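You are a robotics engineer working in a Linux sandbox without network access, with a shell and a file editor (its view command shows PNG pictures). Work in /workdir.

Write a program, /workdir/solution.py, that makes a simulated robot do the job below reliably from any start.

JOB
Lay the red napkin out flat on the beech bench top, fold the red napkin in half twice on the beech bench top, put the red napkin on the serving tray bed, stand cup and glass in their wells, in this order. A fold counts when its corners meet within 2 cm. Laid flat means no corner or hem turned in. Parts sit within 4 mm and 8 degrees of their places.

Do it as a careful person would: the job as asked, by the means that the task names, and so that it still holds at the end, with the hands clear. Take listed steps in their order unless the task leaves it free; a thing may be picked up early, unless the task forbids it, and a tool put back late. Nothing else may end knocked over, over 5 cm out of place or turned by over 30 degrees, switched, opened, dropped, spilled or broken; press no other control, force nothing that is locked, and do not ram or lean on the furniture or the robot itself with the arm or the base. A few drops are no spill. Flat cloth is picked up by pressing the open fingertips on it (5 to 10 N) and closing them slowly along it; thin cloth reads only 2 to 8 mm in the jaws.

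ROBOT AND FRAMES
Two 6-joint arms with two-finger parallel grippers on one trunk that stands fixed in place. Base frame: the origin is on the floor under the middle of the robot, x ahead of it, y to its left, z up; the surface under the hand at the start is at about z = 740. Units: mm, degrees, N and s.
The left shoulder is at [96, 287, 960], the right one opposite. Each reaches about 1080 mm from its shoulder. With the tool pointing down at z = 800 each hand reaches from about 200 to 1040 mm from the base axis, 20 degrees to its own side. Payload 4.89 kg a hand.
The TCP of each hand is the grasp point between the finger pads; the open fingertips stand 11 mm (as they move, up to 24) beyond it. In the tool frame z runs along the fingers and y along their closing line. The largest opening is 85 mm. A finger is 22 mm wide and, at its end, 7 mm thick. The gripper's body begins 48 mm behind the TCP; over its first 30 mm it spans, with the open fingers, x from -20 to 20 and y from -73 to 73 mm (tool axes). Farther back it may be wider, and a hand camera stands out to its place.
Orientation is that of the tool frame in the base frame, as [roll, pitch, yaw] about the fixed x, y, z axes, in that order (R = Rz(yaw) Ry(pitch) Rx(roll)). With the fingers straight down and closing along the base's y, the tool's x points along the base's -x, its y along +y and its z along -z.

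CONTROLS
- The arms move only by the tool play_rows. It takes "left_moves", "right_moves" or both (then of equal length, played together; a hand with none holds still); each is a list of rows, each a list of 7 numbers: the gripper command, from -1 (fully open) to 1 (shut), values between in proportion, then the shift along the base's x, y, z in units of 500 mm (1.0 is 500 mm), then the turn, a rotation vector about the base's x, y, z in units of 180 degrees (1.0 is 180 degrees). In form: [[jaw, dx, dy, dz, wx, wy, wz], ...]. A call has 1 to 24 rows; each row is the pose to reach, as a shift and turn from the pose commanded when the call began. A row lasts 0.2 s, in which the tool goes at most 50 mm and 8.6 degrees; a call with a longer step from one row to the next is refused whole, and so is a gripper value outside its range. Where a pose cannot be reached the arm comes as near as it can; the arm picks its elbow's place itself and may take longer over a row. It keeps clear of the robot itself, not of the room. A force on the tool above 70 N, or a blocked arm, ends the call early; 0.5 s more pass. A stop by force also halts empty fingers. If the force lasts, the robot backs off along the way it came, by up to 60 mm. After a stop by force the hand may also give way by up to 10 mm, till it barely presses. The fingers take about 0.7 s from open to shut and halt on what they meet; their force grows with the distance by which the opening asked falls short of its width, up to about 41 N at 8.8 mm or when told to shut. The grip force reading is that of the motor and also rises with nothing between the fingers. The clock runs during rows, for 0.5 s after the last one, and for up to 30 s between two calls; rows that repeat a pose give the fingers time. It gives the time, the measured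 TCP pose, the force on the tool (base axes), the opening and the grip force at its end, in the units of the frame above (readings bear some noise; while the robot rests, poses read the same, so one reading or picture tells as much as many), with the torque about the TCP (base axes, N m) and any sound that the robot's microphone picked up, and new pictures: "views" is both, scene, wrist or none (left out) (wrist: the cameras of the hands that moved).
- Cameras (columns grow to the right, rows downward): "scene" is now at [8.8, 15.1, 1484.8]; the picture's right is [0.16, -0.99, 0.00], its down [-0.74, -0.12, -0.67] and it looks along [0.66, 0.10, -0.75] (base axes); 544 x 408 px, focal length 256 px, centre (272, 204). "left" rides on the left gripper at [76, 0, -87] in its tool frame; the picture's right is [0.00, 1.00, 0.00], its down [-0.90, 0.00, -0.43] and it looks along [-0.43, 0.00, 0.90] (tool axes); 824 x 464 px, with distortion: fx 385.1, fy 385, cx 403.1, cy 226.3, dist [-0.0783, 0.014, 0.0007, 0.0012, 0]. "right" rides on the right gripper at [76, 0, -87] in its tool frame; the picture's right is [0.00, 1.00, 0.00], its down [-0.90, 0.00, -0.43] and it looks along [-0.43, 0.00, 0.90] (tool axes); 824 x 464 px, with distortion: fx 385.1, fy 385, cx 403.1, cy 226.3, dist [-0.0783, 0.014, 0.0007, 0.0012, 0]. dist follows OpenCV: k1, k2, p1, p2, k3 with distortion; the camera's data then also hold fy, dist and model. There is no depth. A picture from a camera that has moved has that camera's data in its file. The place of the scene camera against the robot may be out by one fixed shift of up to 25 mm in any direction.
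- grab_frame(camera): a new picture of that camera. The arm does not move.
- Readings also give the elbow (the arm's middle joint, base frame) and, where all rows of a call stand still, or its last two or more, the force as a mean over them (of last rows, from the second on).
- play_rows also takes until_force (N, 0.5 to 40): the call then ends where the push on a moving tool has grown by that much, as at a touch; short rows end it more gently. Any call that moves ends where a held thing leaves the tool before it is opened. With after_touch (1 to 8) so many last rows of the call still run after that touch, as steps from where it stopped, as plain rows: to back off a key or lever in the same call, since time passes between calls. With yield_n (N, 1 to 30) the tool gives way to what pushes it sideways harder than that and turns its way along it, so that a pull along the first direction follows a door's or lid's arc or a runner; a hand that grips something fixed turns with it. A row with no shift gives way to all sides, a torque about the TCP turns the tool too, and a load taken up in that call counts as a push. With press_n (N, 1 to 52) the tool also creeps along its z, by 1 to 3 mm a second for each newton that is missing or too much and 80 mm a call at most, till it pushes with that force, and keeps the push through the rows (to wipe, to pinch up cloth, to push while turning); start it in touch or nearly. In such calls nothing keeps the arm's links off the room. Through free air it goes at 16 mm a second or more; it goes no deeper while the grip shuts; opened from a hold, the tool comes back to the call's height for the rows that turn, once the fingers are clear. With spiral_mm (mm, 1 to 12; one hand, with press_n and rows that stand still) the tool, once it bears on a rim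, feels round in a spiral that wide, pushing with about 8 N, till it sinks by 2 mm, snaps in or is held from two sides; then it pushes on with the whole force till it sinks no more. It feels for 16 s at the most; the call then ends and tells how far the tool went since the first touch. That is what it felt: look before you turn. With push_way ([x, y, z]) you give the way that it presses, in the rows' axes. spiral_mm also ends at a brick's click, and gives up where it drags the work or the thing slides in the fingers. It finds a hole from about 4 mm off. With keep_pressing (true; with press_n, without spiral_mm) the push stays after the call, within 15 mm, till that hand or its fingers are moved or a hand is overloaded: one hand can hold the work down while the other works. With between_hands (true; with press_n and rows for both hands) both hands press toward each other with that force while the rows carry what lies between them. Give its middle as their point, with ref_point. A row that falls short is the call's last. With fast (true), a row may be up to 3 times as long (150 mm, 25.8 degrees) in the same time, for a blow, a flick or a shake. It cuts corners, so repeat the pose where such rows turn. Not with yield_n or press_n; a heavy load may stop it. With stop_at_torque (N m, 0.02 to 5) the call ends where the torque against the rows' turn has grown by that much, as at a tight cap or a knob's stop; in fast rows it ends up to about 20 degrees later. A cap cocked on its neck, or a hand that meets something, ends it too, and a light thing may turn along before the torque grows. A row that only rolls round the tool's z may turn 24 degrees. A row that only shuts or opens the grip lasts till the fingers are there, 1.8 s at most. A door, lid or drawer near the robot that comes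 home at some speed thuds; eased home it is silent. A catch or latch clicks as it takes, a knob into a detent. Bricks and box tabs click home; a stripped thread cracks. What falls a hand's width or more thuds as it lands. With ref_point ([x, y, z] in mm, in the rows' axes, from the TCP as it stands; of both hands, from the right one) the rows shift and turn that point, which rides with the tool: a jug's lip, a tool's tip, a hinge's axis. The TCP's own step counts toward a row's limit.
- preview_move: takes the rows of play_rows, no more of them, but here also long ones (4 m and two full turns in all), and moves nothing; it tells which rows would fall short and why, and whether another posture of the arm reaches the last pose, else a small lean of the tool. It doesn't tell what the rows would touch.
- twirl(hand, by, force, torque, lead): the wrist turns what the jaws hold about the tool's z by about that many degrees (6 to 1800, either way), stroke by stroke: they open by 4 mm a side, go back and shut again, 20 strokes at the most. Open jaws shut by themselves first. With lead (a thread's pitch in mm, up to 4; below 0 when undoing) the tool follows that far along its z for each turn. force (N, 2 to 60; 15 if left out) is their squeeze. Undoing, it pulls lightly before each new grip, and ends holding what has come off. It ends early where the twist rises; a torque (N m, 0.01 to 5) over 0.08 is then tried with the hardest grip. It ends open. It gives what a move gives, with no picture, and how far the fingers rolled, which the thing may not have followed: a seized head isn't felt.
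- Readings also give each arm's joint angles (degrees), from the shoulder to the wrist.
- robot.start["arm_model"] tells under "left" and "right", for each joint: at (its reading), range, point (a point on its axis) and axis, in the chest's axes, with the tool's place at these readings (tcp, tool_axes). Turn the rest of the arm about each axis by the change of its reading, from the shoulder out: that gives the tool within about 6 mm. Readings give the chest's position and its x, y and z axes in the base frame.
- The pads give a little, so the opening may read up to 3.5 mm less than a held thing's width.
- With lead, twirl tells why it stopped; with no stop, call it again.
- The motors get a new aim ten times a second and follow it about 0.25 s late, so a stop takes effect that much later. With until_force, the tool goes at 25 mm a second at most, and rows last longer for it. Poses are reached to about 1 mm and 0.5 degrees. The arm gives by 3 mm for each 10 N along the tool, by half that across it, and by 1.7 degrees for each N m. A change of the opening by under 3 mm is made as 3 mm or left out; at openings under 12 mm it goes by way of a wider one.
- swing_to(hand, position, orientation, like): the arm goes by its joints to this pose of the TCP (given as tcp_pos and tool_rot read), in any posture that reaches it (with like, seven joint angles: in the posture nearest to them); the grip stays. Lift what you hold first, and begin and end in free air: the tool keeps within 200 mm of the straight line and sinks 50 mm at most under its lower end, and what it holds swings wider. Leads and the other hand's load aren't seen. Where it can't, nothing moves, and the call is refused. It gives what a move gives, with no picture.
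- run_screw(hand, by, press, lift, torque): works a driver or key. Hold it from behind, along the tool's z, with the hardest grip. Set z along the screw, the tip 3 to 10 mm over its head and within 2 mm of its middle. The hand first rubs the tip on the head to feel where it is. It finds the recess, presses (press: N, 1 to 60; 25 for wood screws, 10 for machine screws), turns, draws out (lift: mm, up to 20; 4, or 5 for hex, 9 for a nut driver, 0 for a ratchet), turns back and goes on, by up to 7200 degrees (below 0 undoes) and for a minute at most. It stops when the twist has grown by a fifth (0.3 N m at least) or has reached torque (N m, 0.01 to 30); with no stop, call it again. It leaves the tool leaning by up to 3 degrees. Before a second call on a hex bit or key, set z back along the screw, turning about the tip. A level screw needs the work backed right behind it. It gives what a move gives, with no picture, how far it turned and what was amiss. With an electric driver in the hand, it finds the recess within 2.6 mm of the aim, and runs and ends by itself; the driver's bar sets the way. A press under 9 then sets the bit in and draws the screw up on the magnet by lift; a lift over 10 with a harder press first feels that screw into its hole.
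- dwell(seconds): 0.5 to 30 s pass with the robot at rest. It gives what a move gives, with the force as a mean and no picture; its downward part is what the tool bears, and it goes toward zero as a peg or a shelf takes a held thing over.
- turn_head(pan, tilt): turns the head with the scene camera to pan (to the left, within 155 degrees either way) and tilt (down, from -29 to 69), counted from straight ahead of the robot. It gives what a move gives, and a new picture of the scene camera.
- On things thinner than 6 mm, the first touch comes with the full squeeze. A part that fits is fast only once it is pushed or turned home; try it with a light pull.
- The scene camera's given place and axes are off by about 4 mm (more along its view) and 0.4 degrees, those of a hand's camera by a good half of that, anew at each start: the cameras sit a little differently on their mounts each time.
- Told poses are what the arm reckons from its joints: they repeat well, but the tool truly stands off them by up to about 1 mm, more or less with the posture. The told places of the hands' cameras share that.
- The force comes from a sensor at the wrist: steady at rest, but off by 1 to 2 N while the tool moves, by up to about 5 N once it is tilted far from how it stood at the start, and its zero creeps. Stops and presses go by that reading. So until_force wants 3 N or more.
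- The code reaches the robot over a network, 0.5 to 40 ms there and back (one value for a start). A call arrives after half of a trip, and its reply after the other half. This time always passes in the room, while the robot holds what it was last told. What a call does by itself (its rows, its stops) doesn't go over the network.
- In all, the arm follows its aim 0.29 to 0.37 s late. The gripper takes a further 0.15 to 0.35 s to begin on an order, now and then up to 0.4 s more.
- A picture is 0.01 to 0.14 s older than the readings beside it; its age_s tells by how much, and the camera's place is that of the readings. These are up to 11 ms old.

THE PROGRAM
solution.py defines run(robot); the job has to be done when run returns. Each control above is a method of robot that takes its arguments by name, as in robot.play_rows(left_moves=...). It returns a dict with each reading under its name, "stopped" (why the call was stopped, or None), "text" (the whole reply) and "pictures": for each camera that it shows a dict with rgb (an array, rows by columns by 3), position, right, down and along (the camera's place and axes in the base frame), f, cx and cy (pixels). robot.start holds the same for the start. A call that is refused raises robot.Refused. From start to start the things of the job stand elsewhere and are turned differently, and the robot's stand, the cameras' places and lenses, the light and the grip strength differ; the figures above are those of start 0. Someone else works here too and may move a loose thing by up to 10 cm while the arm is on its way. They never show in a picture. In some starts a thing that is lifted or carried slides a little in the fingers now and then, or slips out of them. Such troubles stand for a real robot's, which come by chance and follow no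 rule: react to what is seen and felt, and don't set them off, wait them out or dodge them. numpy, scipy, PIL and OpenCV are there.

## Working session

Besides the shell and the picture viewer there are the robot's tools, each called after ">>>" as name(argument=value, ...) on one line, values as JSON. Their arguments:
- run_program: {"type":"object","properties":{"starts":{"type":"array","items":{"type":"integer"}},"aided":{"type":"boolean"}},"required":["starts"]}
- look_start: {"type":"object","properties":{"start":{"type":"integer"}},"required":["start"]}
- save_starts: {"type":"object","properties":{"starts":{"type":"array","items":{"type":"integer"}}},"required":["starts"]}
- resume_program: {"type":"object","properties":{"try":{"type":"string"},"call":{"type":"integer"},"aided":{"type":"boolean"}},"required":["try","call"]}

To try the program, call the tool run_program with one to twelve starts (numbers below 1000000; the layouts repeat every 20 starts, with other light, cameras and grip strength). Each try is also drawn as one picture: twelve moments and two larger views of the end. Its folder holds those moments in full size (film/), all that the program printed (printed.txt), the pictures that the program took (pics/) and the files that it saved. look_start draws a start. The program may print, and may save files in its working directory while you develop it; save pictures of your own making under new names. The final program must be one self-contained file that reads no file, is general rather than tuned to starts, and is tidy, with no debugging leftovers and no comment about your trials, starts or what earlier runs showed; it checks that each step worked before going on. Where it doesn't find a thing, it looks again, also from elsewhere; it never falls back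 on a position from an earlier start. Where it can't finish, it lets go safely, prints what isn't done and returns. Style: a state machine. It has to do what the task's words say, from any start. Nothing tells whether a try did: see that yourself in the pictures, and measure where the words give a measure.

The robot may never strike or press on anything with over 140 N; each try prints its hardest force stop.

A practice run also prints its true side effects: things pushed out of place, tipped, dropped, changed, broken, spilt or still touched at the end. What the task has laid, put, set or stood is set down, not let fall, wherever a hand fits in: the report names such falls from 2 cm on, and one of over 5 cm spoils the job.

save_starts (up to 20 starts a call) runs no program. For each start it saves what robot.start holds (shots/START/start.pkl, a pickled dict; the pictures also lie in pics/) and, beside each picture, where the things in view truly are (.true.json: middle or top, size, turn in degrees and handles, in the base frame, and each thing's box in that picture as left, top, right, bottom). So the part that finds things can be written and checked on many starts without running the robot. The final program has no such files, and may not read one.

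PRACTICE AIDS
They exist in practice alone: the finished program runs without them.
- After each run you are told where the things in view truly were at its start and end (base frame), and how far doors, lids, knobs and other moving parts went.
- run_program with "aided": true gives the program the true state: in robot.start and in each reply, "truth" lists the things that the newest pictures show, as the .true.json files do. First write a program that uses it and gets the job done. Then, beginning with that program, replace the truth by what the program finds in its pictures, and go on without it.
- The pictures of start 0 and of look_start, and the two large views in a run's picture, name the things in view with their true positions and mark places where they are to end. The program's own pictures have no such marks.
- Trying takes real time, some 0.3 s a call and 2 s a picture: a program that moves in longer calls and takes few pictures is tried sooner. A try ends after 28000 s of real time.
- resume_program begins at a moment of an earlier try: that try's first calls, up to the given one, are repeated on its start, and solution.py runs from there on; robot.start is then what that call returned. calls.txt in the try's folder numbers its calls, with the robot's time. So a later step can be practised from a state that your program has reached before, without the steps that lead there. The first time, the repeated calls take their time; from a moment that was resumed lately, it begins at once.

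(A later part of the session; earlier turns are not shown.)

```bash
cd /workdir/runs; for s in 2000 2005 2006 2016 2008 2003; do echo "--- $s"; grep -E "^==|SETBACK|fold1|quad share|relay side|fold2" 105_start$s/log.txt | sed -E 's/corners.*\]\]//' | cut -c1-170 | awk '/^==/{printf "%s@%d ", $2,$3; next}{print ""; print "   " $0}'; echo; done
```

```text
--- 2000
survey@0 prepare@3 clear_workplace@3 clear_workplace@39 clear_workplace@69 look_at_napkin@69 inspect@69 
   quad share 0.365 sides [275.4 234.9 246.5  84.6] diag [288.9 303.8] blunt [3.1 6.7 0.3 1.6] dents [ 3.8 -9.4  5.7  2.2] 
open_heap@74 inspect@89 
   quad share 0.364 sides [235.9 241.2  84.1 269.2] diag [298.5 283.9] blunt [5.4 0.9 2.1 0.9] dents [-9.6  4.7  1.4  3.3] 
open_heap@91 inspect@124 
   quad share 0.766 sides [345.  321.3 261.5 299.8] diag [449.6 413. ] blunt [21.6  2.   2.2  2. ] dents [11.3  0.3 -0.9 17. ] 
relay@130 
   relay side 1 [28.9 -5.8 37.2 68.8] [682. -18.] -180.0
inspect@160 
   quad share 0.974 sides [354.4 343.4 340.4 363.2] diag [498.6 492.1] blunt [10.3  0.3  2.9  7.6] dents [20.1 -0.6 10.9 11.5] 
relay@169 
   relay side 2 [42.   4.2 -0.9 28.1] [682. -18.] 0.0
inspect@204 
   quad share 0.99 sides [360.3 357.  337.4 343.5] diag [497.  491.3] blunt [4.2 9.8 2.1 0.5] dents [12.6 13.2 -0.3  3.8] 
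smooth_corners@215 inspect@255 
   quad share 1.016 sides [356.5 358.9 355.3 368.1] diag [500.3 517. ] blunt [ 6.   2.1  4.2 14.7] dents [ 2.5  0.4 20.2 14.4] 
relay@264 
   relay side 0 [-8.5 10.  50.7 33.3] [682. -18.] -180.0
inspect@293 
   quad share 0.992 sides [349.3 350.7 347.9 356.5] diag [502.9 490.1] blunt [7.3 0.4 0.8 4.1] dents [13.7  1.7  0.2 13.9] 
smooth_corners@299 inspect@335 
   quad share 0.997 sides [347.7 358.8 359.2 356.9] diag [514.4 491.2] blunt [8.8 4.3 2.5 3.4] dents [15.5 -0.1  1.  14.4] 
first_fold@341 check_first_fold@372 
   fold1 lengths [346.8 350.4] widths [190.7 176.3] skew -6.4 share 0.544 blunt [0.8 2.2 2.1 3.4] dents [-4.1  1.3  5.2  8.1]  overhang -60 slant -89
inspect@377 
   quad share 0.543 sides [189.3 346.9 175.2 349.4] diag [398.5 387.2] blunt [0.8 2.2 2.2 2.6] dents [-4.3  1.4  4.9  7.2] 
open_heap@381 inspect@410 
--- 2005
survey@0 prepare@3 clear_workplace@3 clear_workplace@33 clear_workplace@75 look_at_napkin@75 inspect@75 
   quad share 0.363 sides [270.6 253.4 248.   81.8] diag [288.2 304.8] blunt [ 3.  21.4  0.7  1.5] dents [ 17.4 -11.6   4.2   1.8] 
open_heap@80 inspect@118 
   quad share 0.839 sides [330.5 346.3 279.1 297.5] diag [436.1 447.7] blunt [7.9 3.7 1.4 2.6] dents [ 1.8  2.8 -0.4  9.3] 
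relay@123 
   relay side 1 [ 19.6 -12.   30.   52.7] [596. -36.] -180.0
inspect@152 
   quad share 0.99 sides [353.2 349.7 338.7 346.2] diag [486.5 494.6] blunt [2.8 1.  3.1 3.7] dents [ 2.9 -0.4 12.3 14.7] 
smooth_corners@162 inspect@201 
   quad share 0.993 sides [354.9 355.4 341.6 352.7] diag [491.5 501.5] blunt [4.  1.9 2.9 4.7] dents [ 4.8 -0.6 12.9 55.2] 
relay@207 
   relay side 2 [29.9  5.6 -3.1 37.2] [596. -36.] 0.0
inspect@237 
   quad share 0.975 sides [352.6 344.3 342.3 349.5] diag [481.8 499.9] blunt [3.3 2.  2.2 4.8] dents [ 3.7 -1.6 15.5 29.4] 
relay@248 
   relay side 0 [-12.    6.5  37.4  22.5] [596. -36.] -180.0
inspect@277 
   quad share 0.988 sides [352.2 343.6 347.7 352.8] diag [489.  498.3] blunt [1.6 0.5 3.6 5.5] dents [ 2.9  0.5 12.9 16.3] 
smooth_corners@287 inspect@327 
   quad share 0.996 sides [358.3 355.7 348.9 359.2] diag [494.8 510.5] blunt [4.8 2.1 3.4 8.9] dents [ 4.4  0.4 14.2 49.8] 
relay@333 
   relay side 2 [31.9  6.9 -0.3 41.8] [596. -36.] 0.0
inspect@363 
   quad share 0.994 sides [350.9 357.9 345.3 351.3] diag [505.5 488.1] blunt [5.  3.  3.3 0.4] dents [17.   2.   2.7 13.5] 
smooth_corners@372 inspect@406 
--- 2006
survey@0 prepare@4 clear_workplace@4 clear_workplace@41 clear_workplace@63 clear_workplace@90 look_at_napkin@90 inspect@90 
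   quad share 0.37 sides [283.  295.5 252.8  83.5] diag [294.4 326.3] blunt [ 3.2 40.   3.   2.8] dents [ 45.  -13.9   7.    1.7] 
open_heap@96 inspect@131 
   quad share 0.868 sides [342.8 278.8 352.2 309.9] diag [445.4 464.7] blunt [4.  2.3 0.7 1.2] dents [ 4.   1.7 -3.3 10.2] 
relay@136 
   relay side 0 [-9.3 27.7 20.9 22.9] [596.   4.] -180.0
inspect@166 
   quad share 0.999 sides [352.9 351.5 350.5 351.3] diag [491.3 502.9] blunt [4.7 1.  4.2 4.4] dents [ 4.1  0.4 12.1 15.1] 
smooth_corners@179 inspect@215 
   quad share 1.006 sides [356.  354.7 352.2 357.6] diag [495.3 509.1] blunt [6.1 2.1 4.5 6.4] dents [ 3.7  0.7 13.8 17.2] 
first_fold@221 check_first_fold@253 
   fold1 lengths [366.5 355.3] widths [176.6 167. ] skew 2.2 share 0.51 blunt [2.6 2.8 2.6 1.9] dents [ 1.9  1.7  2.1 11. ]  overhang -72 slant -91
inspect@259 
   quad share 0.508 sides [365.1 165.6 352.9 176.4] diag [398.9 396.2] blunt [2.2 2.  1.6 1.9] dents [ 1.6  1.9  2.5 11.8] 
open_heap@263 inspect@294 
   quad share 0.604 sides [301.3 189.3 368.8 159.2] diag [390.  361.5] blunt [2.1 0.6 3.9 0.7] dents [ 9.8 27.7 -8.6 10.3] 
relay@300 
   relay side 0 [ 3.9 65.9 26.6 70.1] [596.   4.] -180.0
inspect@332 
   quad share 0.555 sides [349.1 214.5 358.9 146.4] diag [369.  420.5] blunt [1.9 4.7 3.5 2.7] dents [-1.8  5.5  0.6  1.1] 
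relay@338 
   relay side 2 [ 25.8  54.8 -10.6  76.7] [596.   4.] 0.0
inspect@366 
   quad share 0.634 sides [286.5 268.2 358.  156.3] diag [379.9 379.5] blunt [1.4 0.  2.8 1.2] dents [18.5  4.7 -4.   3.6] 
relay@372 
   relay side 0 [13.3 26.  24.7 68.2] [596.   4.] -180.0
inspect@401 
--- 2016
survey@0 prepare@4 clear_workplace@4 clear_workplace@44 clear_workplace@82 look_at_napkin@82 inspect@82 
   quad share 0.358 sides [273.6 234.8 240.8  85.1] diag [285.3 301. ] blunt [1.8 8.7 1.3 1.3] dents [ 3.8 -9.5  6.   3.3] 
open_heap@86 inspect@100 
   quad share 0.358 sides [237.1 240.1  84.3 269. ] diag [298.7 283.1] blunt [7.5 0.7 2.5 0.8] dents [-8.6  4.3  1.3  3.8] 
open_heap@103 inspect@137 
   quad share 0.845 sides [330.2 353.9 246.5 369.7] diag [489.2 430.5] blunt [1.4 5.4 1.7 3.4] dents [21.5 -0.2  1.5 -0.9] 
relay@143 
   relay side 1 [ 22.1 -11.7  42.1  30.8] [634. -36.] -180.0
inspect@171 
   quad share 0.978 sides [343.  356.8 340.3 343.5] diag [495.2 483.2] blunt [3.8 2.6 1.5 2.4] dents [20.1  2.5 -0.3 11.7] 
smooth_corners@181 inspect@218 
   quad share 0.989 sides [355.4 353.8 344.9 356. ] diag [484.6 512.1] blunt [6.2 2.1 2.2 6.2] dents [ 4.7 -1.8 14.2 20.4] 
first_fold@223 check_first_fold@250 
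   fold1 lengths [375.5 354.2] widths [175.6 167.4] skew 11.4 share 0.511 blunt [5.9 2.5 4.  9.3] dents [2.8 6.2 2.  8.8]  overhang -75 slant -91
inspect@256 
   quad share 0.509 sides [374.8 165.5 351.8 174.7] diag [410.1 391.5] blunt [5.4 2.4 2.3 9. ] dents [2.1 5.1 0.9 8.2] 
open_heap@260 inspect@294 
   quad share 0.605 sides [152.3 310.2 196.5 372.2] diag [378.4 384.2] blunt [3.1 4.5 4.3 1.5] dents [ 5.2  7.4 -4.6 -8. ] 
relay@300 
   relay side 1 [73.3  5.9 50.3 28. ] [634. -36.] -180.0
inspect@335 
   quad share 0.535 sides [347.5 197.  333.7 160.3] diag [381.  387.3] blunt [1.  2.5 1.9 7.8] dents [ 4.7  5.5 -3.8  6.7] 
open_heap@341 inspect@366 
   quad share 0.565 sides [283.8 234.9 343.7 141.9] diag [376.5 347.3] blunt [3.2 0.  5.  0.7] dents [ 8.7 -5.2  1.3 13.3] 
relay@372 
   relay side 0 [10.1 35.4 28.4 79.4] [634.  -6.] -180.0
inspect@404 
--- 2008
survey@0 prepare@4 clear_workplace@4 clear_workplace@35 
   SETBACK the glass has moved
recover@40 survey@43 prepare@49 clear_workplace@49 
   SETBACK the glass is not where it was
recover@53 survey@55 prepare@59 clear_workplace@59 clear_workplace@96 look_at_napkin@96 inspect@96 
   quad share 0.361 sides [268.  230.7 245.7  82.5] diag [287.6 295.1] blunt [2.  5.7 1.3 1.7] dents [  0.8 -11.3   4.5   1.9] 
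open_heap@102 inspect@130 
   quad share 0.702 sides [333.2 292.9 255.  271.7] diag [416.9 393.8] blunt [8.9 2.5 2.1 1.2] dents [-4.6  4.8  0.6  5.9] 
relay@137 
   relay side 1 [10.7  7.1 41.  59.1] [ 512. -254.] -165.0
inspect@171 
   quad share 0.862 sides [353.7 309.2 341.7 288.6] diag [456.7 460. ] blunt [3.3 4.3 3.2 4.1] dents [ 4.  -0.1 -1.  14. ] 
relay@177 
   relay side 0 [10.5 41.   8.7 14.9] [ 512. -254.] -165.0
inspect@210 
   quad share 0.894 sides [305.  348.8 316.3 345.1] diag [460.  471.3] blunt [3.6 5.1 5.9 3.3] dents [14.7  6.5 -1.3 -1.5] 
relay@216 
   relay side 3 [ 32.1  34.5  18.4 -12.1] [ 602. -254.] 0.0
inspect@245 
   quad share 0.969 sides [329.9 341.8 352.2 348.3] diag [493.8 476.1] blunt [2.8 1.  0.6 4.7] dents [13.  -5.7  6.9 11.8] 
smooth_corners@254 inspect@288 
   quad share 0.992 sides [343.8 354.5 361.9 359.9] diag [510.1 493.8] blunt [2.1 2.1 4.6 9.1] dents [14.2  0.5 13.8 11.1] 
first_fold@292 check_first_fold@321 
   fold1 lengths [367.7 361.5] widths [174.6 158.2] skew -8.6 share 0.514 blunt [2.6 3.5 1.7 2.7] dents [ 5.8 -0.6  2.8  0.8]  overhang -72 slant 91
inspect@327 
   quad share 0.511 sides [157.7 365.3 174.2 361.6] diag [390.6 408.1] blunt [3.3 4.3 1.3 3.1] dents [6.  4.2 2.7 1. ] 
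open_heap@331 inspect@360 
   quad share 0.498 sides [358.1 181.5 350.9 171.6] diag [388.1 403.7] blunt [ 1.1  0.  12.1  2.5] dents [33.4  0.4 15.9  6.3] 
open_heap@367 inspect@396 
   quad share 0.579 sides [351.9 210.7 360.7 203.3] diag [423.6 400.1] blunt [4.9 6.5 0.9 1.4] dents [13.9 -0.9  5.8  9.8] 
relay@402 
--- 2003
survey@0 
   SETBACK the cup was not found
recover@4 survey@6 prepare@10 clear_workplace@10 clear_workplace@39 
   SETBACK the glass has moved
recover@47 survey@49 prepare@55 clear_workplace@55 
   SETBACK the glass is not where it was
recover@58 survey@60 prepare@64 clear_workplace@64 clear_workplace@100 look_at_napkin@100 inspect@100 
   quad share 0.361 sides [271.6 222.9 249.1  84.3] diag [290.  298.1] blunt [3.  6.4 0.6 2.1] dents [ 2.  -7.9  3.5  2.7] 
open_heap@105 inspect@118 
   quad share 0.372 sides [236.7 244.2  83.7 274.4] diag [302.4 287. ] blunt [5.6 0.3 1.4 0.8] dents [-8.4  6.4  1.3  0.2] 
open_heap@120 inspect@153 
   quad share 0.773 sides [345.1 326.4 269.1 295.4] diag [448.2 421.2] blunt [18.4  1.9  1.   5.6] dents [11.5  0.4  0.7 19.4] 
relay@159 
   relay side 1 [25.9 -8.7 37.9 71.8] [ 592. -100.] -180.0
inspect@188 
   quad share 0.98 sides [347.6 348.4 344.6 348.4] diag [484.  498.1] blunt [10.7  0.5  2.4  3.1] dents [15.6  0.4  9.3 11.1] 
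smooth_corners@201 inspect@237 
   quad share 1.006 sides [355.6 355.6 350.6 367.1] diag [496.3 514. ] blunt [8.8 2.2 4.9 9. ] dents [16.6  0.6 13.4 12.8] 
first_fold@243 check_first_fold@274 
   fold1 lengths [372.2 360.4] widths [181.1 180.7] skew 9.5 share 0.519 blunt [7.7 3.1 4.5 2.7] dents [ 5.3  7.  11.2 10.7]  overhang -68 slant -90
check_first_fold@294 
   fold1 lengths [370.2 359. ] widths [180.5 179. ] skew 11.8 share 0.498 blunt [2.2 0.5 2.8 4.1] dents [-5.4 -0.3  7.3  9.5]  overhang 50 slant -28
take_corner@299 second_fold@312 check_second_fold@349 
   fold2 sides [186.1 171.7 180.7 179.3] share 0.255 blunt [5.9 9.3 3.7 2.9] dents [0.6 5.  5.2 6.4] 
serve_napkin@356 check_served@401 
```

```bash
cd /workdir/dev; cat tv.py | head -60; PX=500 COLS=3 HALF=230 LAST=1 python3 tv.py 105 inspected 2009 2016 2013 2005 2000 2002
```

```text
# tv.py run tag[,tag] start[:idx] ... -> top-down views at logged moments (works for resumed runs too)
from sn import *
def timed(d):
    ts=[float(l.split()[1]) for l in open(d+'/calls.txt') if 'grab_frame' in l]; fs=sorted(glob.glob(d+'/pics/*.png'))
    return list(zip(ts[::-1],fs[::-1]))[::-1]
run,tags=sys.argv[1:3]; ims=[]; half=float(os.environ.get('HALF',140)); px=int(os.environ.get('PX',380))
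for a in sys.argv[3:]:
  for tag in tags.split(','):
    s,idx=(a.split(':')+['0'])[:2]; d=f'/workdir/runs/{run}_start{s}'; M=moments(d,tag)
    if not M: ims.append(np.zeros((px,px,3),np.uint8)); continue
    t0,t1,oc=M[int(idx)]
    P=[loadpic(f) for t,f in timed(d) if t0<t<=t1+0.05 and 'scene' not in f]
    c=(oc[:,:2].min(0)+oc[:,:2].max(0))/2; z=9. if tag=='SERVED' else 3.
    g=Grid.around(c,330,3.); m=Map(P,g,z); r=g.morph((m.mix(RED)>0.45)&m.seen,cv2.MORPH_CLOSE,8); lab,n=ndimage.label(r); c=g.points()[lab==1+np.argmax(ndimage.sum(r,lab,range(1,n+1)))].mean(0) if n else c
    g=Grid.around(c,half,2*half/px); im=colour(P[-1:] if os.environ.get('LAST') else P,g,z)
    for q in oc: cv2.circle(im,tuple(((q[:2]-g.low)/g.cell)[::-1].astype(int).tolist()),2,(255,0,0),-1)
    im=np.ascontiguousarray(im[::-1,::-1][:px,:px]); cv2.putText(im,f'{s}:{tag[-2:]} {cdist(oc,oc).max():.0f}',(3,15),0,0.55,(0,255,0),2); ims.append(im)
n=int(os.environ.get('COLS',4))
while len(ims)%n: ims.append(ims[0]*0)
cv2.imwrite('m.png',np.vstack([np.hstack(ims[i:i+n]) for i in range(0,len(ims),n)]))
```

View /workdir/dev/m.png

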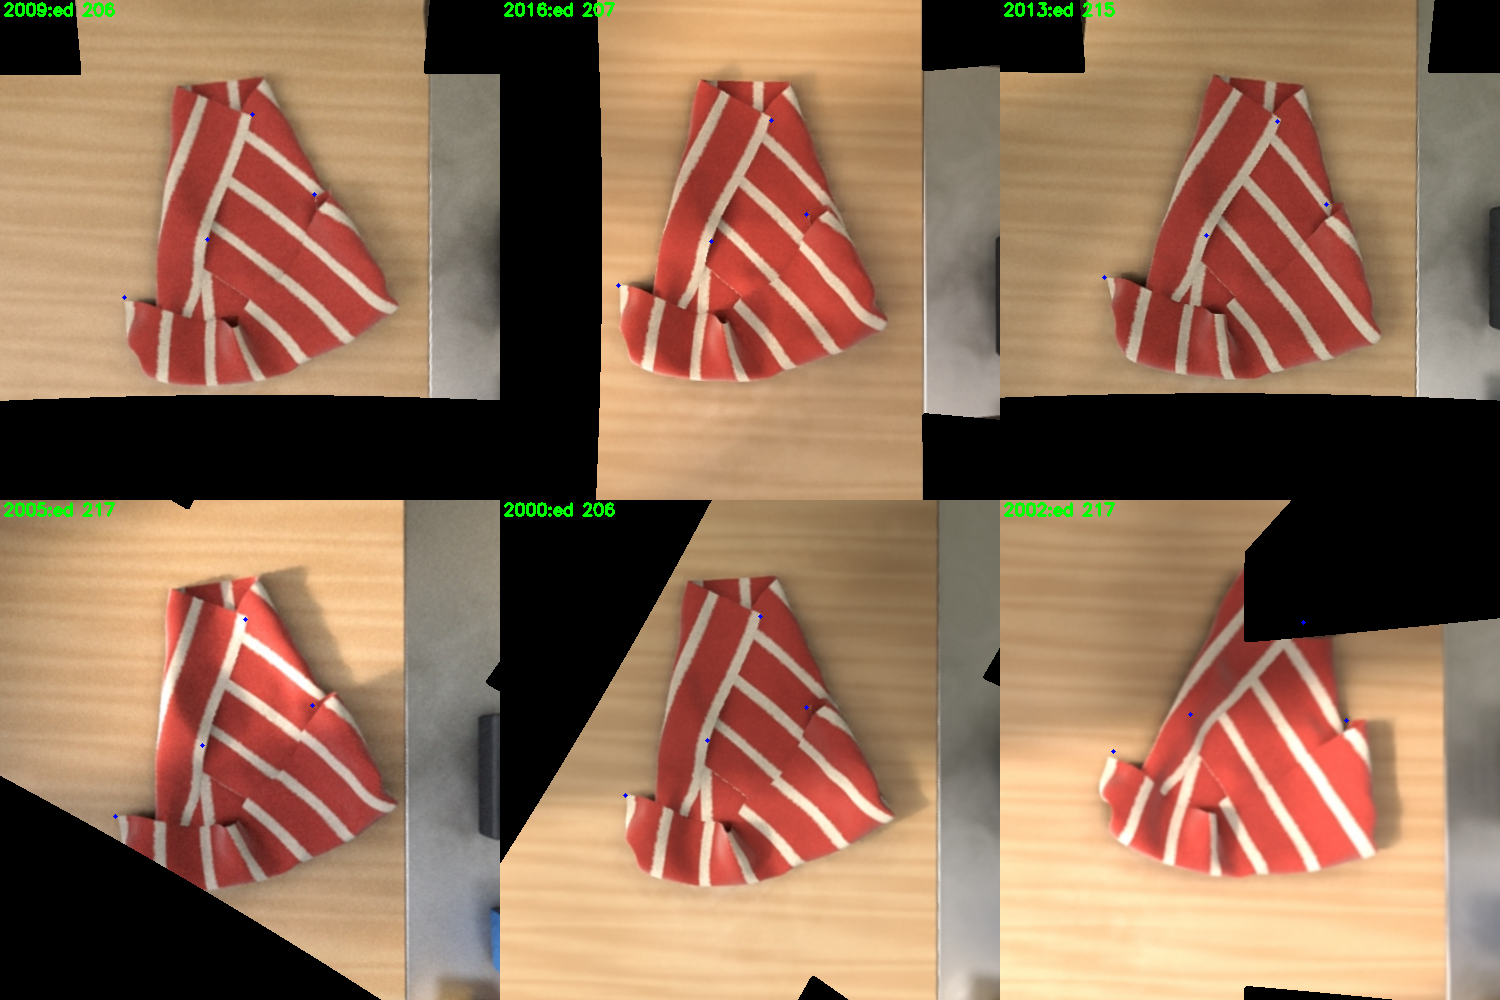

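```bash
cd /workdir/dev; PX=500 COLS=3 HALF=230 LAST=1 python3 tv.py 105 inspected 2009:-1 2016:4 2013:-1 2005:-1 2000:7 2002:-1
```

```text
(no output)
```

View /workdir/dev/m.png

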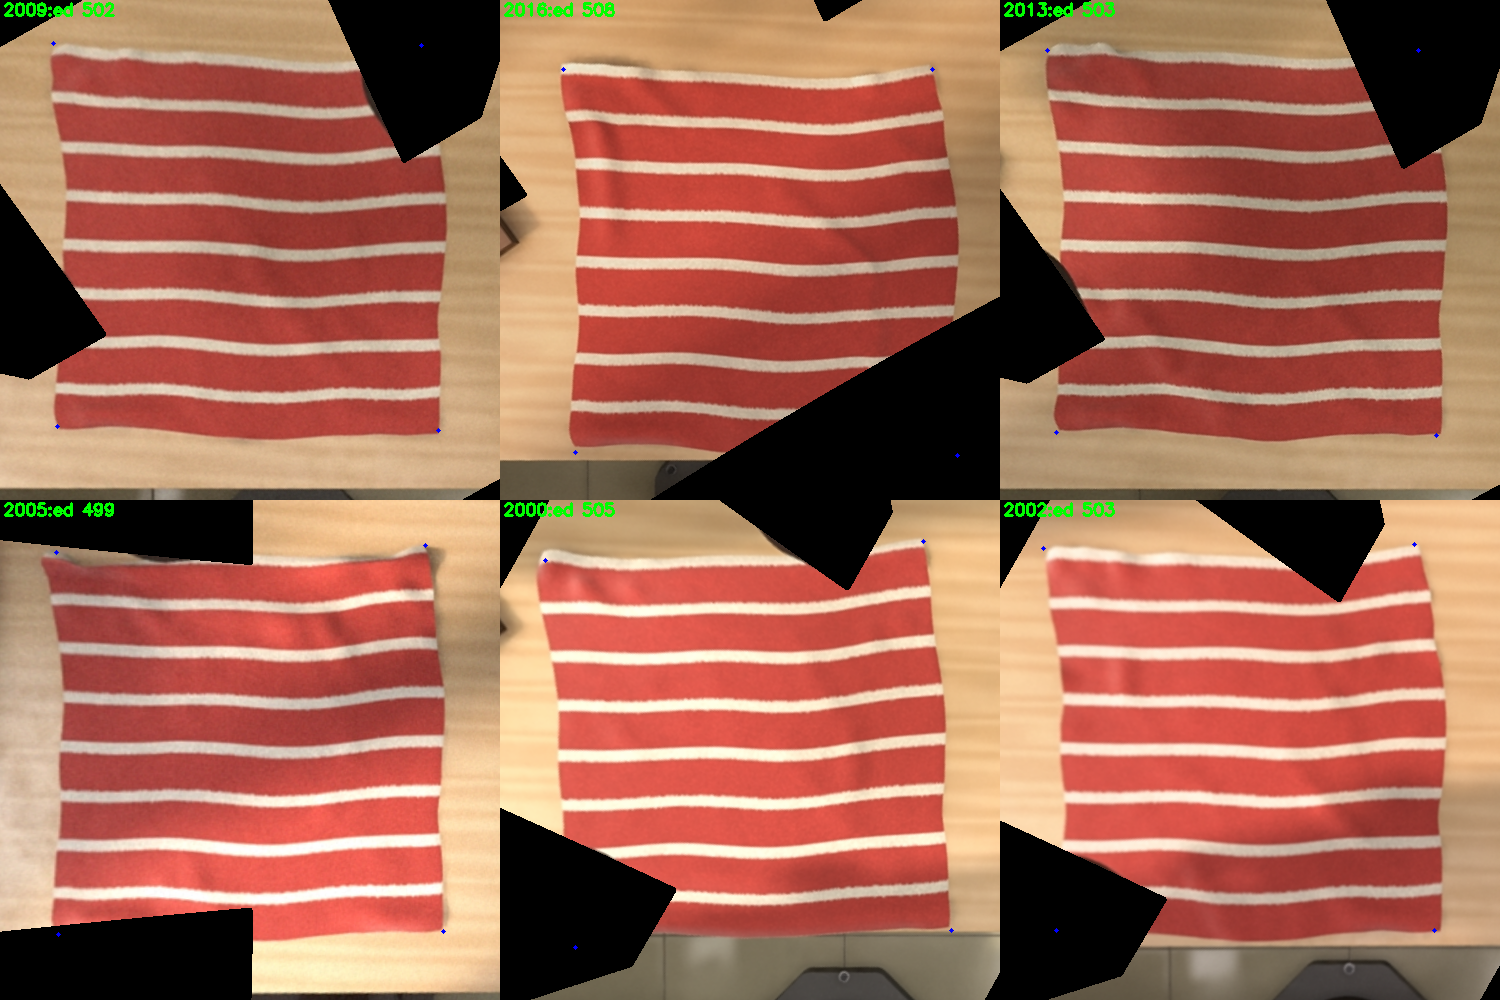

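```bash
cd /workdir; cat src/dev.py; cat src/x_z1.py; cat build.sh; grep -E "^==|layout|tray|calib" runs/105_start2009/log.txt | head -30; awk '$2>188 && $2<200' runs/105_start2009/calls.txt | cut -c1-120
```

```text
import os, json, time
V={}
def log(*a):
    with open('log.txt','a') as f, np.printoptions(precision=1,suppress=True,linewidth=200): print(*a,file=f)
def variant():
    d='/workdir/dev/q'
    for f in sorted(os.listdir(d)):
        if f.endswith('.todo'):
            try: os.rename(f'{d}/{f}',f'{d}/{f}.done')
            except OSError: continue
            v=json.load(open(f'{d}/{f}.done')); log('variant',v); return v
    return {}
def thing(H,name='red napkin'):
    tr=H.reading.get('truth')
    if tr is None: return None
    if isinstance(tr,dict): tr=tr['things']
    for t in tr:
        if t['name']==name: return t
def show(H,tag):
    L=H.reading
    log(tag,'t',L['time_s'],*[f"| {h[0]} {H.pose(h).round(1).tolist()} F{L[h+'_force']} gap {L[h+'_finger_gap']} ff {L[h+'_finger_force']}" for h in HANDS])
def truth(H,tag,fresh=True):
    if 'truth' not in H.reading: return
    if fresh: H.call('grab_frame',camera='scene')
    n=thing(H)
    if not n: log('T',tag,None); return
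    oc=np.array(n['own_corners']); D=cdist(oc,oc)
    log('T',tag,'t',H.reading['time_s'],oc.astype(int).tolist(),'open',n['lies_open'],'top',n['top_z'],'pairs',np.sort(D[np.triu_indices(4,1)])[[0,1,5]].round(1))
    return oc
def _key(J): return '/workdir/dev/mounts/'+'_'.join(str(round(float(x),2)) for x in list(J.hands.robot.start['left_tcp_pos'])+list(J.hands.robot.start['pictures']['left']['position'])+[J.hands.robot.start['pictures']['left']['f']])+'.json'
def remember(J): json.dump({h:m.tolist() for h,m in J.hands.mounting.items()},open(_key(J),'w'))
def recall(J):
    if V.get('recall') and not J.calibrated and os.path.exists(_key(J)):
        J.hands.mounting={h:np.array(m) for h,m in json.load(open(_key(J))).items()}; J.calibrated=set(HANDS); log('recalled')
def run(robot):
    v=variant(); H=Hands(robot); oc=truth(H,'start')[:,:2]; op=v['op']; c=op/2+v['tail']
    A=(oc[1]+oc[2])/2; B=(oc[0]+oc[3])/2; u=unit(A-B); d=left_of(u)
    b=B+u*c+d*v['w']; a=B+u*(c+4)+d*(172-18)
    sp={'left':pose(a,0,bearing(-d)),'right':pose(b,0,bearing(d))}
    H.move({'left':[pose(a+[0,150],150,-45)],'right':[pose(b-[0,150],150,45)]}); go(H,sp)
    pinch(H,sp,op,10); truth(H,'pinched')
    L=353-c-op/2; P=H.poses()
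    def way(pts,step=25,**k): H.move({h:[within_reach(h,shifted(at_height(P[h],z),u*s)) for s,z in pts] for h in HANDS},step=step,**k)
    way([(80,120),(200,L+30),(-20,L+30)],30); H.call('dwell',seconds=1.5); truth(H,'hang'); log('gaps',[H.gap(h) for h in HANDS])
    half=(L+v['tail'])/2
    way([(10,L+10),(100,L-40),(210,L-half-15)]); o=truth(H,'lower')[:,:2]
    s2=((o[1]+o[2])/2-P['right'][:2])@u+v['tail']
    way([(s2+half-v['tail'],L-half-8),(s2+0.5*(L-half),0.68*(L-half)),(s2,v['hover'])],20); o=truth(H,'hover',True)[:,:2]; H.picture('right'); H.picture('left')
    Q=H.poses(); tgt=(o[1]+o[2])/2; e=tgt+u*v['tail']+d*v['w']-Q['right'][:2]; log('corr',e)
    H.move({h:[shifted(Q[h],e),at_height(shifted(Q[h],e),10)] for h in HANDS},step=6)
    H.grip(HANDS,[0]*5,press_n=v['press']); truth(H,'pressed'); H.picture('right'); Q=H.poses()
    ops=list(np.arange(12,op+v.get('more',0),8))+[op+v.get('more',0)]*3
    H.play({h:[shifted(Q[h],u*o_/2) for o_ in ([0]+ops)[:-1]] for h in HANDS},{h:ops for h in HANDS},press_n=v['press']); truth(H,'wiped'); H.picture('right')
    H.move({h:[shifted(H.pose(h),up=70)] for h in HANDS},step=15); oc=truth(H,'off')[:,:2]; H.picture('right')
    H.move({'left':[pose([550,450],250,0)],'right':[pose(oc.mean(0)+u*87,230,0,(-10,0))]},gap=85); H.picture('right')
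#!/bin/sh
cd /workdir/src
if [ "$1" = final ]; then cat head.py a_motion.py b_vision.py c_plan.py d_skills.py e_job.py | grep -v '#dev$' > ../solution.py
else cat a_motion.py dev.py b_vision.py c_plan.py d_skills.py e_job.py $1 > ../solution.py; fi
python3 -m py_compile ../solution.py
== survey 0.0
  tray score 0.86 0.7
layout [ 334. -394.] [1126.  798.] [590. 518.] 202 [ 461.5 -173.5] [ 476.5 -283. ] [ 722.1 -234.2] [604.  -4.]
== prepare 3.9
== clear_workplace 3.9
== clear_workplace 37.5
== clear_workplace 65.9
== look_at_napkin 65.9
== inspect 65.9
== open_heap 69.0
== inspect 105.7
== relay 111.2
== inspect 139.5
== smooth_corners 149.5
== inspect 189.6
== first_fold 195.1
== check_first_fold 222.5
== check_first_fold 241.3
== take_corner 246.8
== second_fold 260.3
== check_second_fold 303.4
== serve_napkin 309.9
tray [591.7 519.4] -157.4 [array([504.7, 418.8]), array([459. , 528.7])]
== check_second_fold 322.8
== serve_napkin 324.7
tray [591.6 519.5] -157.4 [array([504.6, 418.9]), array([458.8, 528.8])]
== check_served 368.0
== serve_vessel 371.9
82 188.5 s play_rows
83 189.6 s play_rows
84 193.1 s play_rows
85 193.2 s grab_frame
86 195.1 s play_rows
87 195.1 s grab_frame
88 195.2 s grab_frame
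89 195.6 s grab_frame
```

```bash
cd /workdir; cat src/b_vision.py
```

```text
# ------------------------------------------------------------------ pictures and maps

# Mixtures of the logarithms of red, green and blue; all but the first ignore the light's strength.
GREY, TAN, WARM, ORANGE, RED = np.float32([[0.3, 0.4, 0.3], [1, -1, 0], [1, 0, -1], [0, 1, -1], [1, -2, 1]])


class Grid:
    """A level raster over the bench; rows run along x and columns along y."""

    def __init__(self, low, high, cell):
        self.low, self.cell = np.asarray(low, float), cell
        self.shape = tuple(np.ceil((np.asarray(high) - self.low) / cell).astype(int))

    @classmethod
    def around(cls, xy, half, cell):
        return cls(np.asarray(xy[:2]) - half, np.asarray(xy[:2]) + half, cell)

    def xy(self, index):
        return self.low + np.asarray(index, float) * self.cell

    def points(self):
        return self.xy(np.moveaxis(np.indices(self.shape), 0, -1))

    def sample(self, image, xy, outside=0.0):
        index = np.moveaxis((np.asarray(xy) - self.low) / self.cell, -1, 0)
        return ndimage.map_coordinates(image, index.reshape(2, -1), np.float32, order=1,
                                       cval=outside).reshape(index.shape[1:])

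    def blur(self, image, mm):
        return cv2.GaussianBlur(image.astype(np.float32), (0, 0), mm / self.cell)

    def spread(self, image, mask, mm):
        """The local mean of the image over the mask, carried on to where the mask is not."""
        shrink = max(1.0, mm / self.cell / 3)
        small = [cv2.resize(np.float32(part), None, fx=1 / shrink, fy=1 / shrink, interpolation=cv2.INTER_AREA)
                 for part in (image * mask, mask)]
        total, share = [ndimage.gaussian_filter(part, mm / self.cell / shrink) + 1e-3 * part.mean()
                        for part in small]
        return cv2.resize(total / (share + 1e-12), self.shape[::-1])

    def peak(self, image):
        return self.xy(np.unravel_index(np.argmax(image), self.shape))

    def morph(self, mask, operation, mm):
        size = 2 * max(1, round(mm / self.cell)) + 1
        disc = cv2.getStructuringElement(cv2.MORPH_ELLIPSE, (size, size))
        return cv2.morphologyEx(mask.astype(np.uint8), operation, disc) > 0

    def depth(self, mask, border=True):
        """How far each cell of the mask lies from what is not in it."""
        padded = np.pad(mask, 1, constant_values=not border).astype(np.uint8)
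        return cv2.distanceTransform(padded, cv2.DIST_L2, 5)[1:-1, 1:-1] * self.cell

    def outline(self, mask):
        contours = cv2.findContours(mask.astype(np.uint8), cv2.RETR_EXTERNAL, cv2.CHAIN_APPROX_NONE)[0]
        return self.xy(max(contours, key=cv2.contourArea)[:, 0, ::-1])

    def area(self, mask):
        return float(mask.sum() * self.cell ** 2)


class Picture:
    """A hand camera's picture, with the parts that show the robot itself marked as hidden."""

    def __init__(self, data, mounting=np.zeros(4)):
        self.rgb = np.asarray(data["rgb"], np.float32)
        self.axes = np.array([data["right"], data["down"], data["along"]], float)
        self.origin = data["position"] + mounting[:2] @ self.axes[:2]
        self.axes = cv2.Rodrigues(np.array([mounting[3], -mounting[2], 0.0]))[0] @ self.axes
        self.focus = np.array([data["f"], data.get("fy", data["f"])])
        self.centre = np.array([data["cx"], data["cy"]], float)
        self.lens = data.get("dist", [0.0] * 5)
        self.clear = np.ones(self.rgb.shape[:2], np.uint8)

    def project(self, points):
        seen = (points - self.origin) @ self.axes.T
        x, y = np.moveaxis(np.clip(seen[..., :2] / np.maximum(seen[..., 2:], 1.0), -1.6, 1.6), -1, 0)
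        k1, k2, p1, p2, k3 = self.lens
        r2 = x * x + y * y
        gain = 1 + r2 * (k1 + r2 * (k2 + r2 * k3))
        bent = np.stack([x * gain + 2 * p1 * x * y + p2 * (r2 + 2 * x * x),
                         y * gain + p1 * (r2 + 2 * y * y) + 2 * p2 * x * y], -1)
        return bent * self.focus + self.centre

    def hide_fingers(self, gap):
        height, width = self.clear.shape
        inner, top = 1.75 * gap - 14, 258 + 0.2 * gap
        for side in (-1, 1):
            shape = [(inner, top), (inner + 65, top), (inner + 140, top + 75), (inner + 340, height),
                     (inner, height)]
            cv2.fillPoly(self.clear, [np.int32([(self.centre[0] + side * u, v) for u, v in shape])], 0)

    def hide_arm(self, arm):
        for centre, radius in zip(*arm.spheres()):
            distance = (centre - self.origin) @ self.axes[2]
            if distance > 0.6 * norm(centre - self.origin):
                size = self.focus[0] * (radius + 12) * norm(centre - self.origin) / distance ** 2
                cv2.circle(self.clear, tuple(self.project(centre).astype(int).tolist()), int(size), 0, -1)

    def on_plane(self, xy, height):
        """The colours at these points of a level plane, and a weight that is 0 where they are unseen."""
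        points = np.dstack([xy, np.full(xy.shape[:2], BENCH_Z + height)])
        pixels = self.project(points).astype(np.float32)
        colours = cv2.remap(self.rgb, pixels, None, cv2.INTER_LINEAR, borderMode=cv2.BORDER_REPLICATE)
        room = cv2.distanceTransform(np.pad(self.clear, 1), cv2.DIST_L2, 3)[1:-1, 1:-1]
        room = np.clip(cv2.remap(room, pixels, None, cv2.INTER_LINEAR) - 2, 0, 30) / 30
        return colours, room * (300 / np.linalg.norm(points - self.origin, axis=-1)) ** 3


class Map:
    """Pictures laid onto one level plane, as logarithms of their colours."""

    def __init__(self, pictures, grid, height):
        views = [picture.on_plane(grid.points(), height) for picture in pictures]
        self.views = [(np.log(colours + 6), weight ** 3) for colours, weight in views if weight.any()]
        self.total = sum((weight for _, weight in self.views), np.zeros(grid.shape))
        self.grid, self.seen = grid, self.total > 0

    def blend(self, feature):
        """A feature, worked out for each picture alone and averaged in favour of the nearest."""
        parts = (feature(logs, weight > 0) * weight for logs, weight in self.views)
        return sum(parts, np.zeros(self.grid.shape)) / np.where(self.seen, self.total, 1.0)

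    def mix(self, amounts):
        return self.blend(lambda logs, seen: logs @ amounts)

    def contrast(self, mm):
        """Brightness against that of the surroundings."""
        return self.blend(lambda logs, seen: logs @ GREY - self.grid.spread(logs @ GREY, seen, mm))

    def dark_lines(self):
        size = 2 * round(4 / self.grid.cell) + 1
        return self.blend(lambda logs, seen: ndimage.black_tophat(logs @ GREY, size))


# ------------------------------------------------------------------ bench, tray, cup and glass

class Bench:
    """The bench top: the rectangle ahead of the robot over which the tan colour lasts."""

    def __init__(self, pictures):
        grid = Grid((160, -760), (1320, 1100), 4.0)
        view = Map(pictures, grid, 0.0)
        xs, ys = grid.points()[:, 0, 0], grid.points()[0, :, 1]
        tan = view.mix(TAN) * (view.mix(RED) < 0.25)

        def ends(places, band, inside):
            middle = np.searchsorted(places, inside)
            for way in (-1, 1):
                part = band[middle::way]
                drop = np.argmax(np.r_[np.median(part[:-5] - part[5:], axis=1) > 0.07, True])
                yield places[middle] + way * grid.cell * (drop + 3.5)

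        near, far = ends(xs, (tan + 0.25 * view.mix(GREY))[:, (ys > -280) & (ys < 680)], 740)
        right, left = ends(ys, tan[(xs > near + 20) & (xs < near + 600)].T, 100)
        self.low, self.high = np.array([near, right]), np.array([far, left])
        if np.any(self.high - self.low < (500, 900)):
            raise Setback("the bench top was not made out")

    def depth(self, xy):
        return np.minimum(xy - self.low, self.high - xy).min(-1)

    def grid(self, cell):
        return Grid(self.low, self.high, cell)


class Tray:
    """The serving tray; its first axis points from the bed to the wells."""
    HALF, HEIGHT, FLOOR, BED = np.array([165.0, 125.0]), 14.0, 6.0, (-42.0, 0.0)
    BED_HALF, LABELS = 115.0, ((84.0, 58.0), (84.0, -58.0))

    def __init__(self, centre, yaw):
        self.centre, self.yaw = np.array(centre, float), yaw
        self.axes = np.array([heading(yaw), heading(yaw + 90)])

    def at(self, local):
        return self.centre + np.asarray(local) @ self.axes

    def distance(self, xy):
        beyond = np.abs((xy - self.centre) @ self.axes.T) - self.HALF
        return np.linalg.norm(np.maximum(beyond, 0), axis=-1) + np.minimum(beyond.max(-1), 0)

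    @classmethod
    def find(cls, pictures, bench):
        """Fits a rectangle that is darker inside along all its border, with lettering at one end."""
        grid = bench.grid(4.0)
        view = Map(pictures, grid, cls.HEIGHT)
        slopes = np.float32([view.blend(lambda logs, seen: np.gradient(logs @ GREY, axis=k)) for k in (0, 1)])
        slopes /= np.hypot(np.hypot(*slopes), 0.1)
        lettering = grid.blur(np.clip(view.contrast(5), 0, 0.4), 8)
        stencil, guesses = Grid.around((0, 0), 222, 4.0).points() + 2, []
        for yaw in range(0, 180, 2):
            distance = cls((0, 0), yaw).distance(stencil)
            border = np.exp(-(distance / 5) ** 2)
            score = sum(cv2.filter2D(slope, -1, np.float32(normal * border / border.sum() / grid.cell),
                                     borderType=cv2.BORDER_CONSTANT)
                        for slope, normal in zip(slopes, np.gradient(distance)))
            for tray in (cls(grid.peak(score), yaw), cls(grid.peak(score), yaw + 180)):
                guesses.append((score.max() + 2 * grid.sample(lettering, tray.at(cls.LABELS)).min(), tray))
        score, tray = max(guesses, key=lambda guess: guess[0])
        log('  tray score', round(score, 2), max(g[0] for g in guesses if abs(wrap(g[1].yaw - tray.yaw)) > 20).round(2))  #dev
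        if score < 0.3:
            raise Setback("the tray was not found")
        return tray


def trace_circle(grid, image, radius, near, within, gain=None, strict=True):
    """The centre of the circle along which the image, or the given function of its outward slope,
    is greatest; None if too little of it is round."""
    rays = heading(np.arange(0, 360, 5.0)).T
    radii = radius + np.arange(-4, 4.1, 0.25)

    def response(centres, radii):
        points = centres[..., None, None, :] + rays[:, None] * radii[:, None]
        if gain is None:
            return grid.sample(image, points)
        outward = rays[:, None] * 0.75
        return gain(grid.sample(image, points + outward) - grid.sample(image, points - outward))

    centres = Grid.around(near, within, 1.0).points().reshape(-1, 2)
    scores = np.sqrt(np.maximum(response(centres, np.array([radius])), 0)).mean((1, 2))
    centre = centres[np.argmax(scores)]
    found = radii[np.argmax(response(centre, radii), axis=1)]
    terms = np.c_[rays, np.ones(len(rays))]
    fit = optimize.least_squares(lambda q: terms @ q - found, [0, 0, radius], loss="cauchy", f_scale=0.4)
    log('  circle', radius, fit.x.round(2), 'round', np.mean(np.abs(fit.fun) < 0.9).round(2))  #dev
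    if np.mean(np.abs(fit.fun) < 0.9) > (0.55 if strict else 0.35) and abs(fit.x[2] - radius) < (2 if strict else 4):
        return centre + fit.x[:2]
    return None


class Vessel:
    """The cup or the glass: its rim, its well in the tray and where it was seen last."""

    def __init__(self, name, radius, height, well, well_radius):
        self.name, self.radius, self.height = name, radius, height
        self.well, self.well_radius = well, well_radius
        self.xy, self.handle, self.floor = None, None, 0.0
        self.parked = self.served = False

    def trace_well(self, picture, near):
        grid = Grid.around(near, 65, 0.5)
        grey = grid.blur(Map([picture], grid, Tray.HEIGHT).mix(GREY), 0.5)
        return trace_circle(grid, grey, self.well_radius, near, 28, lambda slope: slope)


class Cup(Vessel):
    def __init__(self):
        super().__init__("cup", 28.0, 55.0, (119.0, 58.0), 19.2)

    def search(self, pictures, grid, allowed):
        orange = grid.blur(np.minimum(Map(pictures, grid, 0.8 * self.height).mix(ORANGE), 1.0), 16)
        orange = (orange - np.median(orange)) * allowed
        return grid.peak(orange) if orange.max() > 0.15 else None

    def trace(self, picture, near, strict=True):
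        grid = Grid.around(near, 80, 0.5)
        view = Map([picture], grid, self.floor + self.height)
        tints = [grid.blur(view.mix(amounts), 0.5) for amounts in (TAN, ORANGE)]
        orange = np.minimum(np.hypot(*[tint - np.median(tint[view.seen]) for tint in tints]), 0.35)
        centre = trace_circle(grid, orange, self.radius, near, 27, lambda slope: -slope, strict)
        if strict and centre is not None:
            angles = np.arange(0, 360, 3.0)
            spokes = centre + heading(angles).T[:, None] * np.arange(32, 44)[:, None]
            self.handle = angles[np.argmax(grid.sample(orange, spokes).mean(1))]
        return centre


class Glass(Vessel):
    def __init__(self):
        super().__init__("glass", 24.3, 76.0, (119.0, -58.0), 23.5)

    def search(self, pictures, grid, allowed):
        """A dark ring that is dark in each of its eighths."""
        lines = grid.blur(np.minimum(Map(pictures, grid, self.height).dark_lines(), 0.5), 1.5)
        stencil = Grid.around((0, 0), 20.5 * grid.cell, grid.cell).points() + grid.cell / 2
        ring = np.abs(np.linalg.norm(stencil, axis=-1) - self.radius) < 1.5
        eighth = np.floor(np.arctan2(stencil[..., 1], stencil[..., 0]) * 4 / np.pi) % 8
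        arcs = [np.float32(ring & (eighth == k)) for k in range(8)]
        score = np.sort([cv2.filter2D(lines, -1, arc / arc.sum()) for arc in arcs], axis=0)[1] * allowed
        log('  glass score', score.max().round(3), (score * (np.linalg.norm(grid.points() - grid.peak(score), axis=-1) > 60)).max().round(3))  #dev
        return grid.peak(score) if score.max() > 0.07 else None

    def trace(self, picture, near, strict=True):
        grid = Grid.around(near, 65, 0.5)
        lines = grid.blur(Map([picture], grid, self.floor + self.height).dark_lines(), 0.7)
        return trace_circle(grid, lines, self.radius, near, 27, strict=strict)


# ------------------------------------------------------------------ the napkin

class Cloth:
    """The napkin's outline: what is red, with the white stripes that adjoin it."""

    def __init__(self, pictures, bench, grid, height=2.0):
        self.grid = grid
        view = Map(pictures, grid, height)
        self.on_bench = bench.depth(grid.points()) > 3
        self.seen = view.seen & self.on_bench
        self.red = view.mix(RED) > 0.45
        mask = grid.morph(view.blend(self.likeness) > 0.5, cv2.MORPH_CLOSE, 2) & self.seen
        mask = grid.morph(ndimage.binary_fill_holes(mask), cv2.MORPH_OPEN, 1)
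        labels, count = ndimage.label(mask)
        reds = ndimage.sum(self.red, labels, range(1, count + 1))
        if not count or reds.max() * grid.cell ** 2 < 1500:
            raise Setback("the napkin is not in view")
        self.mask = labels == 1 + np.argmax(reds)
        self.area, self.outline = grid.area(self.mask), grid.outline(self.mask)
        self.centre = grid.points()[self.mask].mean(0)

    def likeness(self, logs, seen):
        """0 on the ground and 1 on the cloth."""
        grid, seen = self.grid, seen & self.on_bench
        red = grid.morph((logs @ RED > 0.45) & seen, cv2.MORPH_OPEN, 3)
        if not red.any():
            return np.zeros(grid.shape)
        away = grid.depth(~red, border=False)
        ground = seen & (away > 18)
        ground &= ~grid.morph(logs @ ORANGE > np.median(logs[ground] @ ORANGE) + 0.25, cv2.MORPH_DILATE, 5)
        base = grid.spread(logs @ RED, ground, 25)
        reddish = (logs @ RED - base) / np.maximum(grid.spread(logs @ RED, red, 15) - base, 0.5)
        pale = (grid.spread(logs @ WARM, ground, 25) - logs @ WARM) / 0.36
        bright = (logs[..., 2] - grid.spread(logs[..., 2], red, 15)) / 0.8
        on_dark = grid.spread(logs[..., 1], ground, 25) < grid.spread(logs[..., 1], red, 15) + 0.35
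        white = np.where(on_dark, bright - 0.15, np.minimum(pale, bright))
        return (np.clip(1.25 * reddish - 0.125, 0, 1) + np.clip(1.25 * white - 0.125, 0, 1)) * (away < 20)

    def unseen_edge(self):
        """The points of the outline beyond which the napkin may go on out of view."""
        blind = self.grid.morph(self.on_bench & ~self.seen, cv2.MORPH_DILATE, 5)
        return self.outline[self.grid.sample(np.float32(blind), self.outline, outside=1.0) > 0.5]

    def outward(self, xy, radius=40.0):
        """The direction in which the cloth ends at this point of its outline."""
        points = self.grid.points()[self.mask]
        return unit(xy - points[np.linalg.norm(points - xy, axis=1) < radius].mean(0))

    def border(self, xy, inward):
        """Where the line through xy in this direction first meets the cloth, as the mean over a finger's width."""
        line = xy + np.arange(-250, 250, 0.5)[:, None] * inward
        lines = line + np.arange(-10, 11, 2.5)[:, None, None] * left_of(inward)
        inside = self.grid.sample(np.float32(self.mask), lines) > 0.5
        firsts = inside.argmax(1)[inside.any(1)]
        return line[int(np.median(firsts))] if len(firsts) else xy

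    def corner(self, near, first, second):
        """The corner near this point from which the cloth spreads in these two directions."""
        side = self.border(near + 45 * first, second)
        end = self.border(side + 25 * second, first)
        return end + second * ((self.border(end + 22 * first, second) - end) @ second)

    def flap(self):
        """The tips to either side of the outline's deepest notch, the nearer one first; None without a notch."""
        hull = cv2.convexHull(np.float32(self.outline))
        depths = [cv2.pointPolygonTest(hull, point.tolist(), True) for point in self.outline]
        notch, tips = self.outline[np.argmax(depths)], cv2.approxPolyDP(hull, 9, True)[:, 0].astype(float)
        ends = min(zip(tips, np.roll(tips, 1, 0)), key=lambda ends: cdist([notch], np.linspace(*ends, 40)).min())
        return sorted(ends, key=lambda tip: norm(tip - notch)) if max(depths) > 15 else None

    def has_moved_in(self, picture):
        """Whether this picture's red matches the napkin's clearly better some way off than in place."""
        view = Map([picture], self.grid, 2.0)
        seen = view.seen & self.on_bench
        now = np.float32(np.where(view.mix(RED) > 0.45, 1, -1) * seen)
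        reach = int(110 / self.grid.cell)
        before = np.pad(np.float32(np.where(self.red & self.mask, 1, -1)), reach, constant_values=-1)
        agreement = cv2.matchTemplate(before, now, cv2.TM_CCORR) * self.grid.cell ** 2 / 2
        near = int(6 / self.grid.cell)
        in_place = agreement[reach - near:reach + near + 1, reach - near:reach + near + 1].max()
        log('  gain', round(agreement.max() - in_place), 'wrong', round(self.grid.area(seen) / 2 - in_place))  #dev
        return agreement.max() - in_place > 1500


class Quad:
    """An outline taken as four sides; side k runs anticlockwise from corner k to the next."""

    def __init__(self, cloth):
        outline = cloth.outline
        if cv2.contourArea(np.float32(outline), oriented=True) < 0:
            outline = outline[::-1]
        yaw = cv2.minAreaRect(np.float32(outline))[2]
        ends = [np.argmax(outline @ heading(yaw + 45 + 90 * k)) for k in range(4)]
        self.tips = outline[ends]
        self.edges = [outline[(a + np.arange((b - a) % len(outline) + 1)) % len(outline)]
                      for a, b in zip(ends, np.roll(ends, -1))]
        self.corners = np.array([self.meeting(k) for k in range(4)])
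        self.bluntness = cdist(self.corners, outline).min(1)
        self.sides = np.linalg.norm(np.roll(self.corners, -1, 0) - self.corners, axis=1)
        self.diagonals = np.linalg.norm(self.corners[:2] - self.corners[2:], axis=1)
        middles = [edge[len(edge) // 7:len(edge) - len(edge) // 7] for edge in self.edges]
        self.dents = np.array([((edge - self.corners[k]) @ left_of(self.along(k))).max()
                               for k, edge in enumerate(middles)])
        self.area, self.centre = cloth.area, self.corners.mean(0)

    def meeting(self, k):
        """Where the sides would meet if they ran on straight to this corner."""
        normals, offsets = [], []
        for edge in (self.edges[k - 1], self.edges[k]):
            distance = np.linalg.norm(edge - self.tips[k], axis=1)
            points = edge[(distance > 12) & (distance < 70)]
            if len(points) < 10:
                return self.tips[k]
            line = cv2.fitLine(np.float32(points), cv2.DIST_FAIR, 0, 0.01, 0.01).ravel()
            normals.append(left_of(line[:2]))
            offsets.append(normals[-1] @ line[2:])
        return np.linalg.solve(normals, offsets) if abs(np.linalg.det(normals)) > 0.4 else self.tips[k]

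    def corner(self, k):
        return self.corners[k % 4]

    def along(self, k):
        return unit(self.corner(k + 1) - self.corner(k))

    def on_side(self, k, share=0.5):
        """The outline's point across from this share of the way along a side."""
        aim = self.corner(k) + share * (self.corner(k + 1) - self.corner(k))
        edge, inward = self.edges[k % 4] - aim, left_of(self.along(k))
        near = np.argsort(np.abs(edge @ self.along(k)))[:15]
        return aim + inward * np.median(edge[near] @ inward)
```

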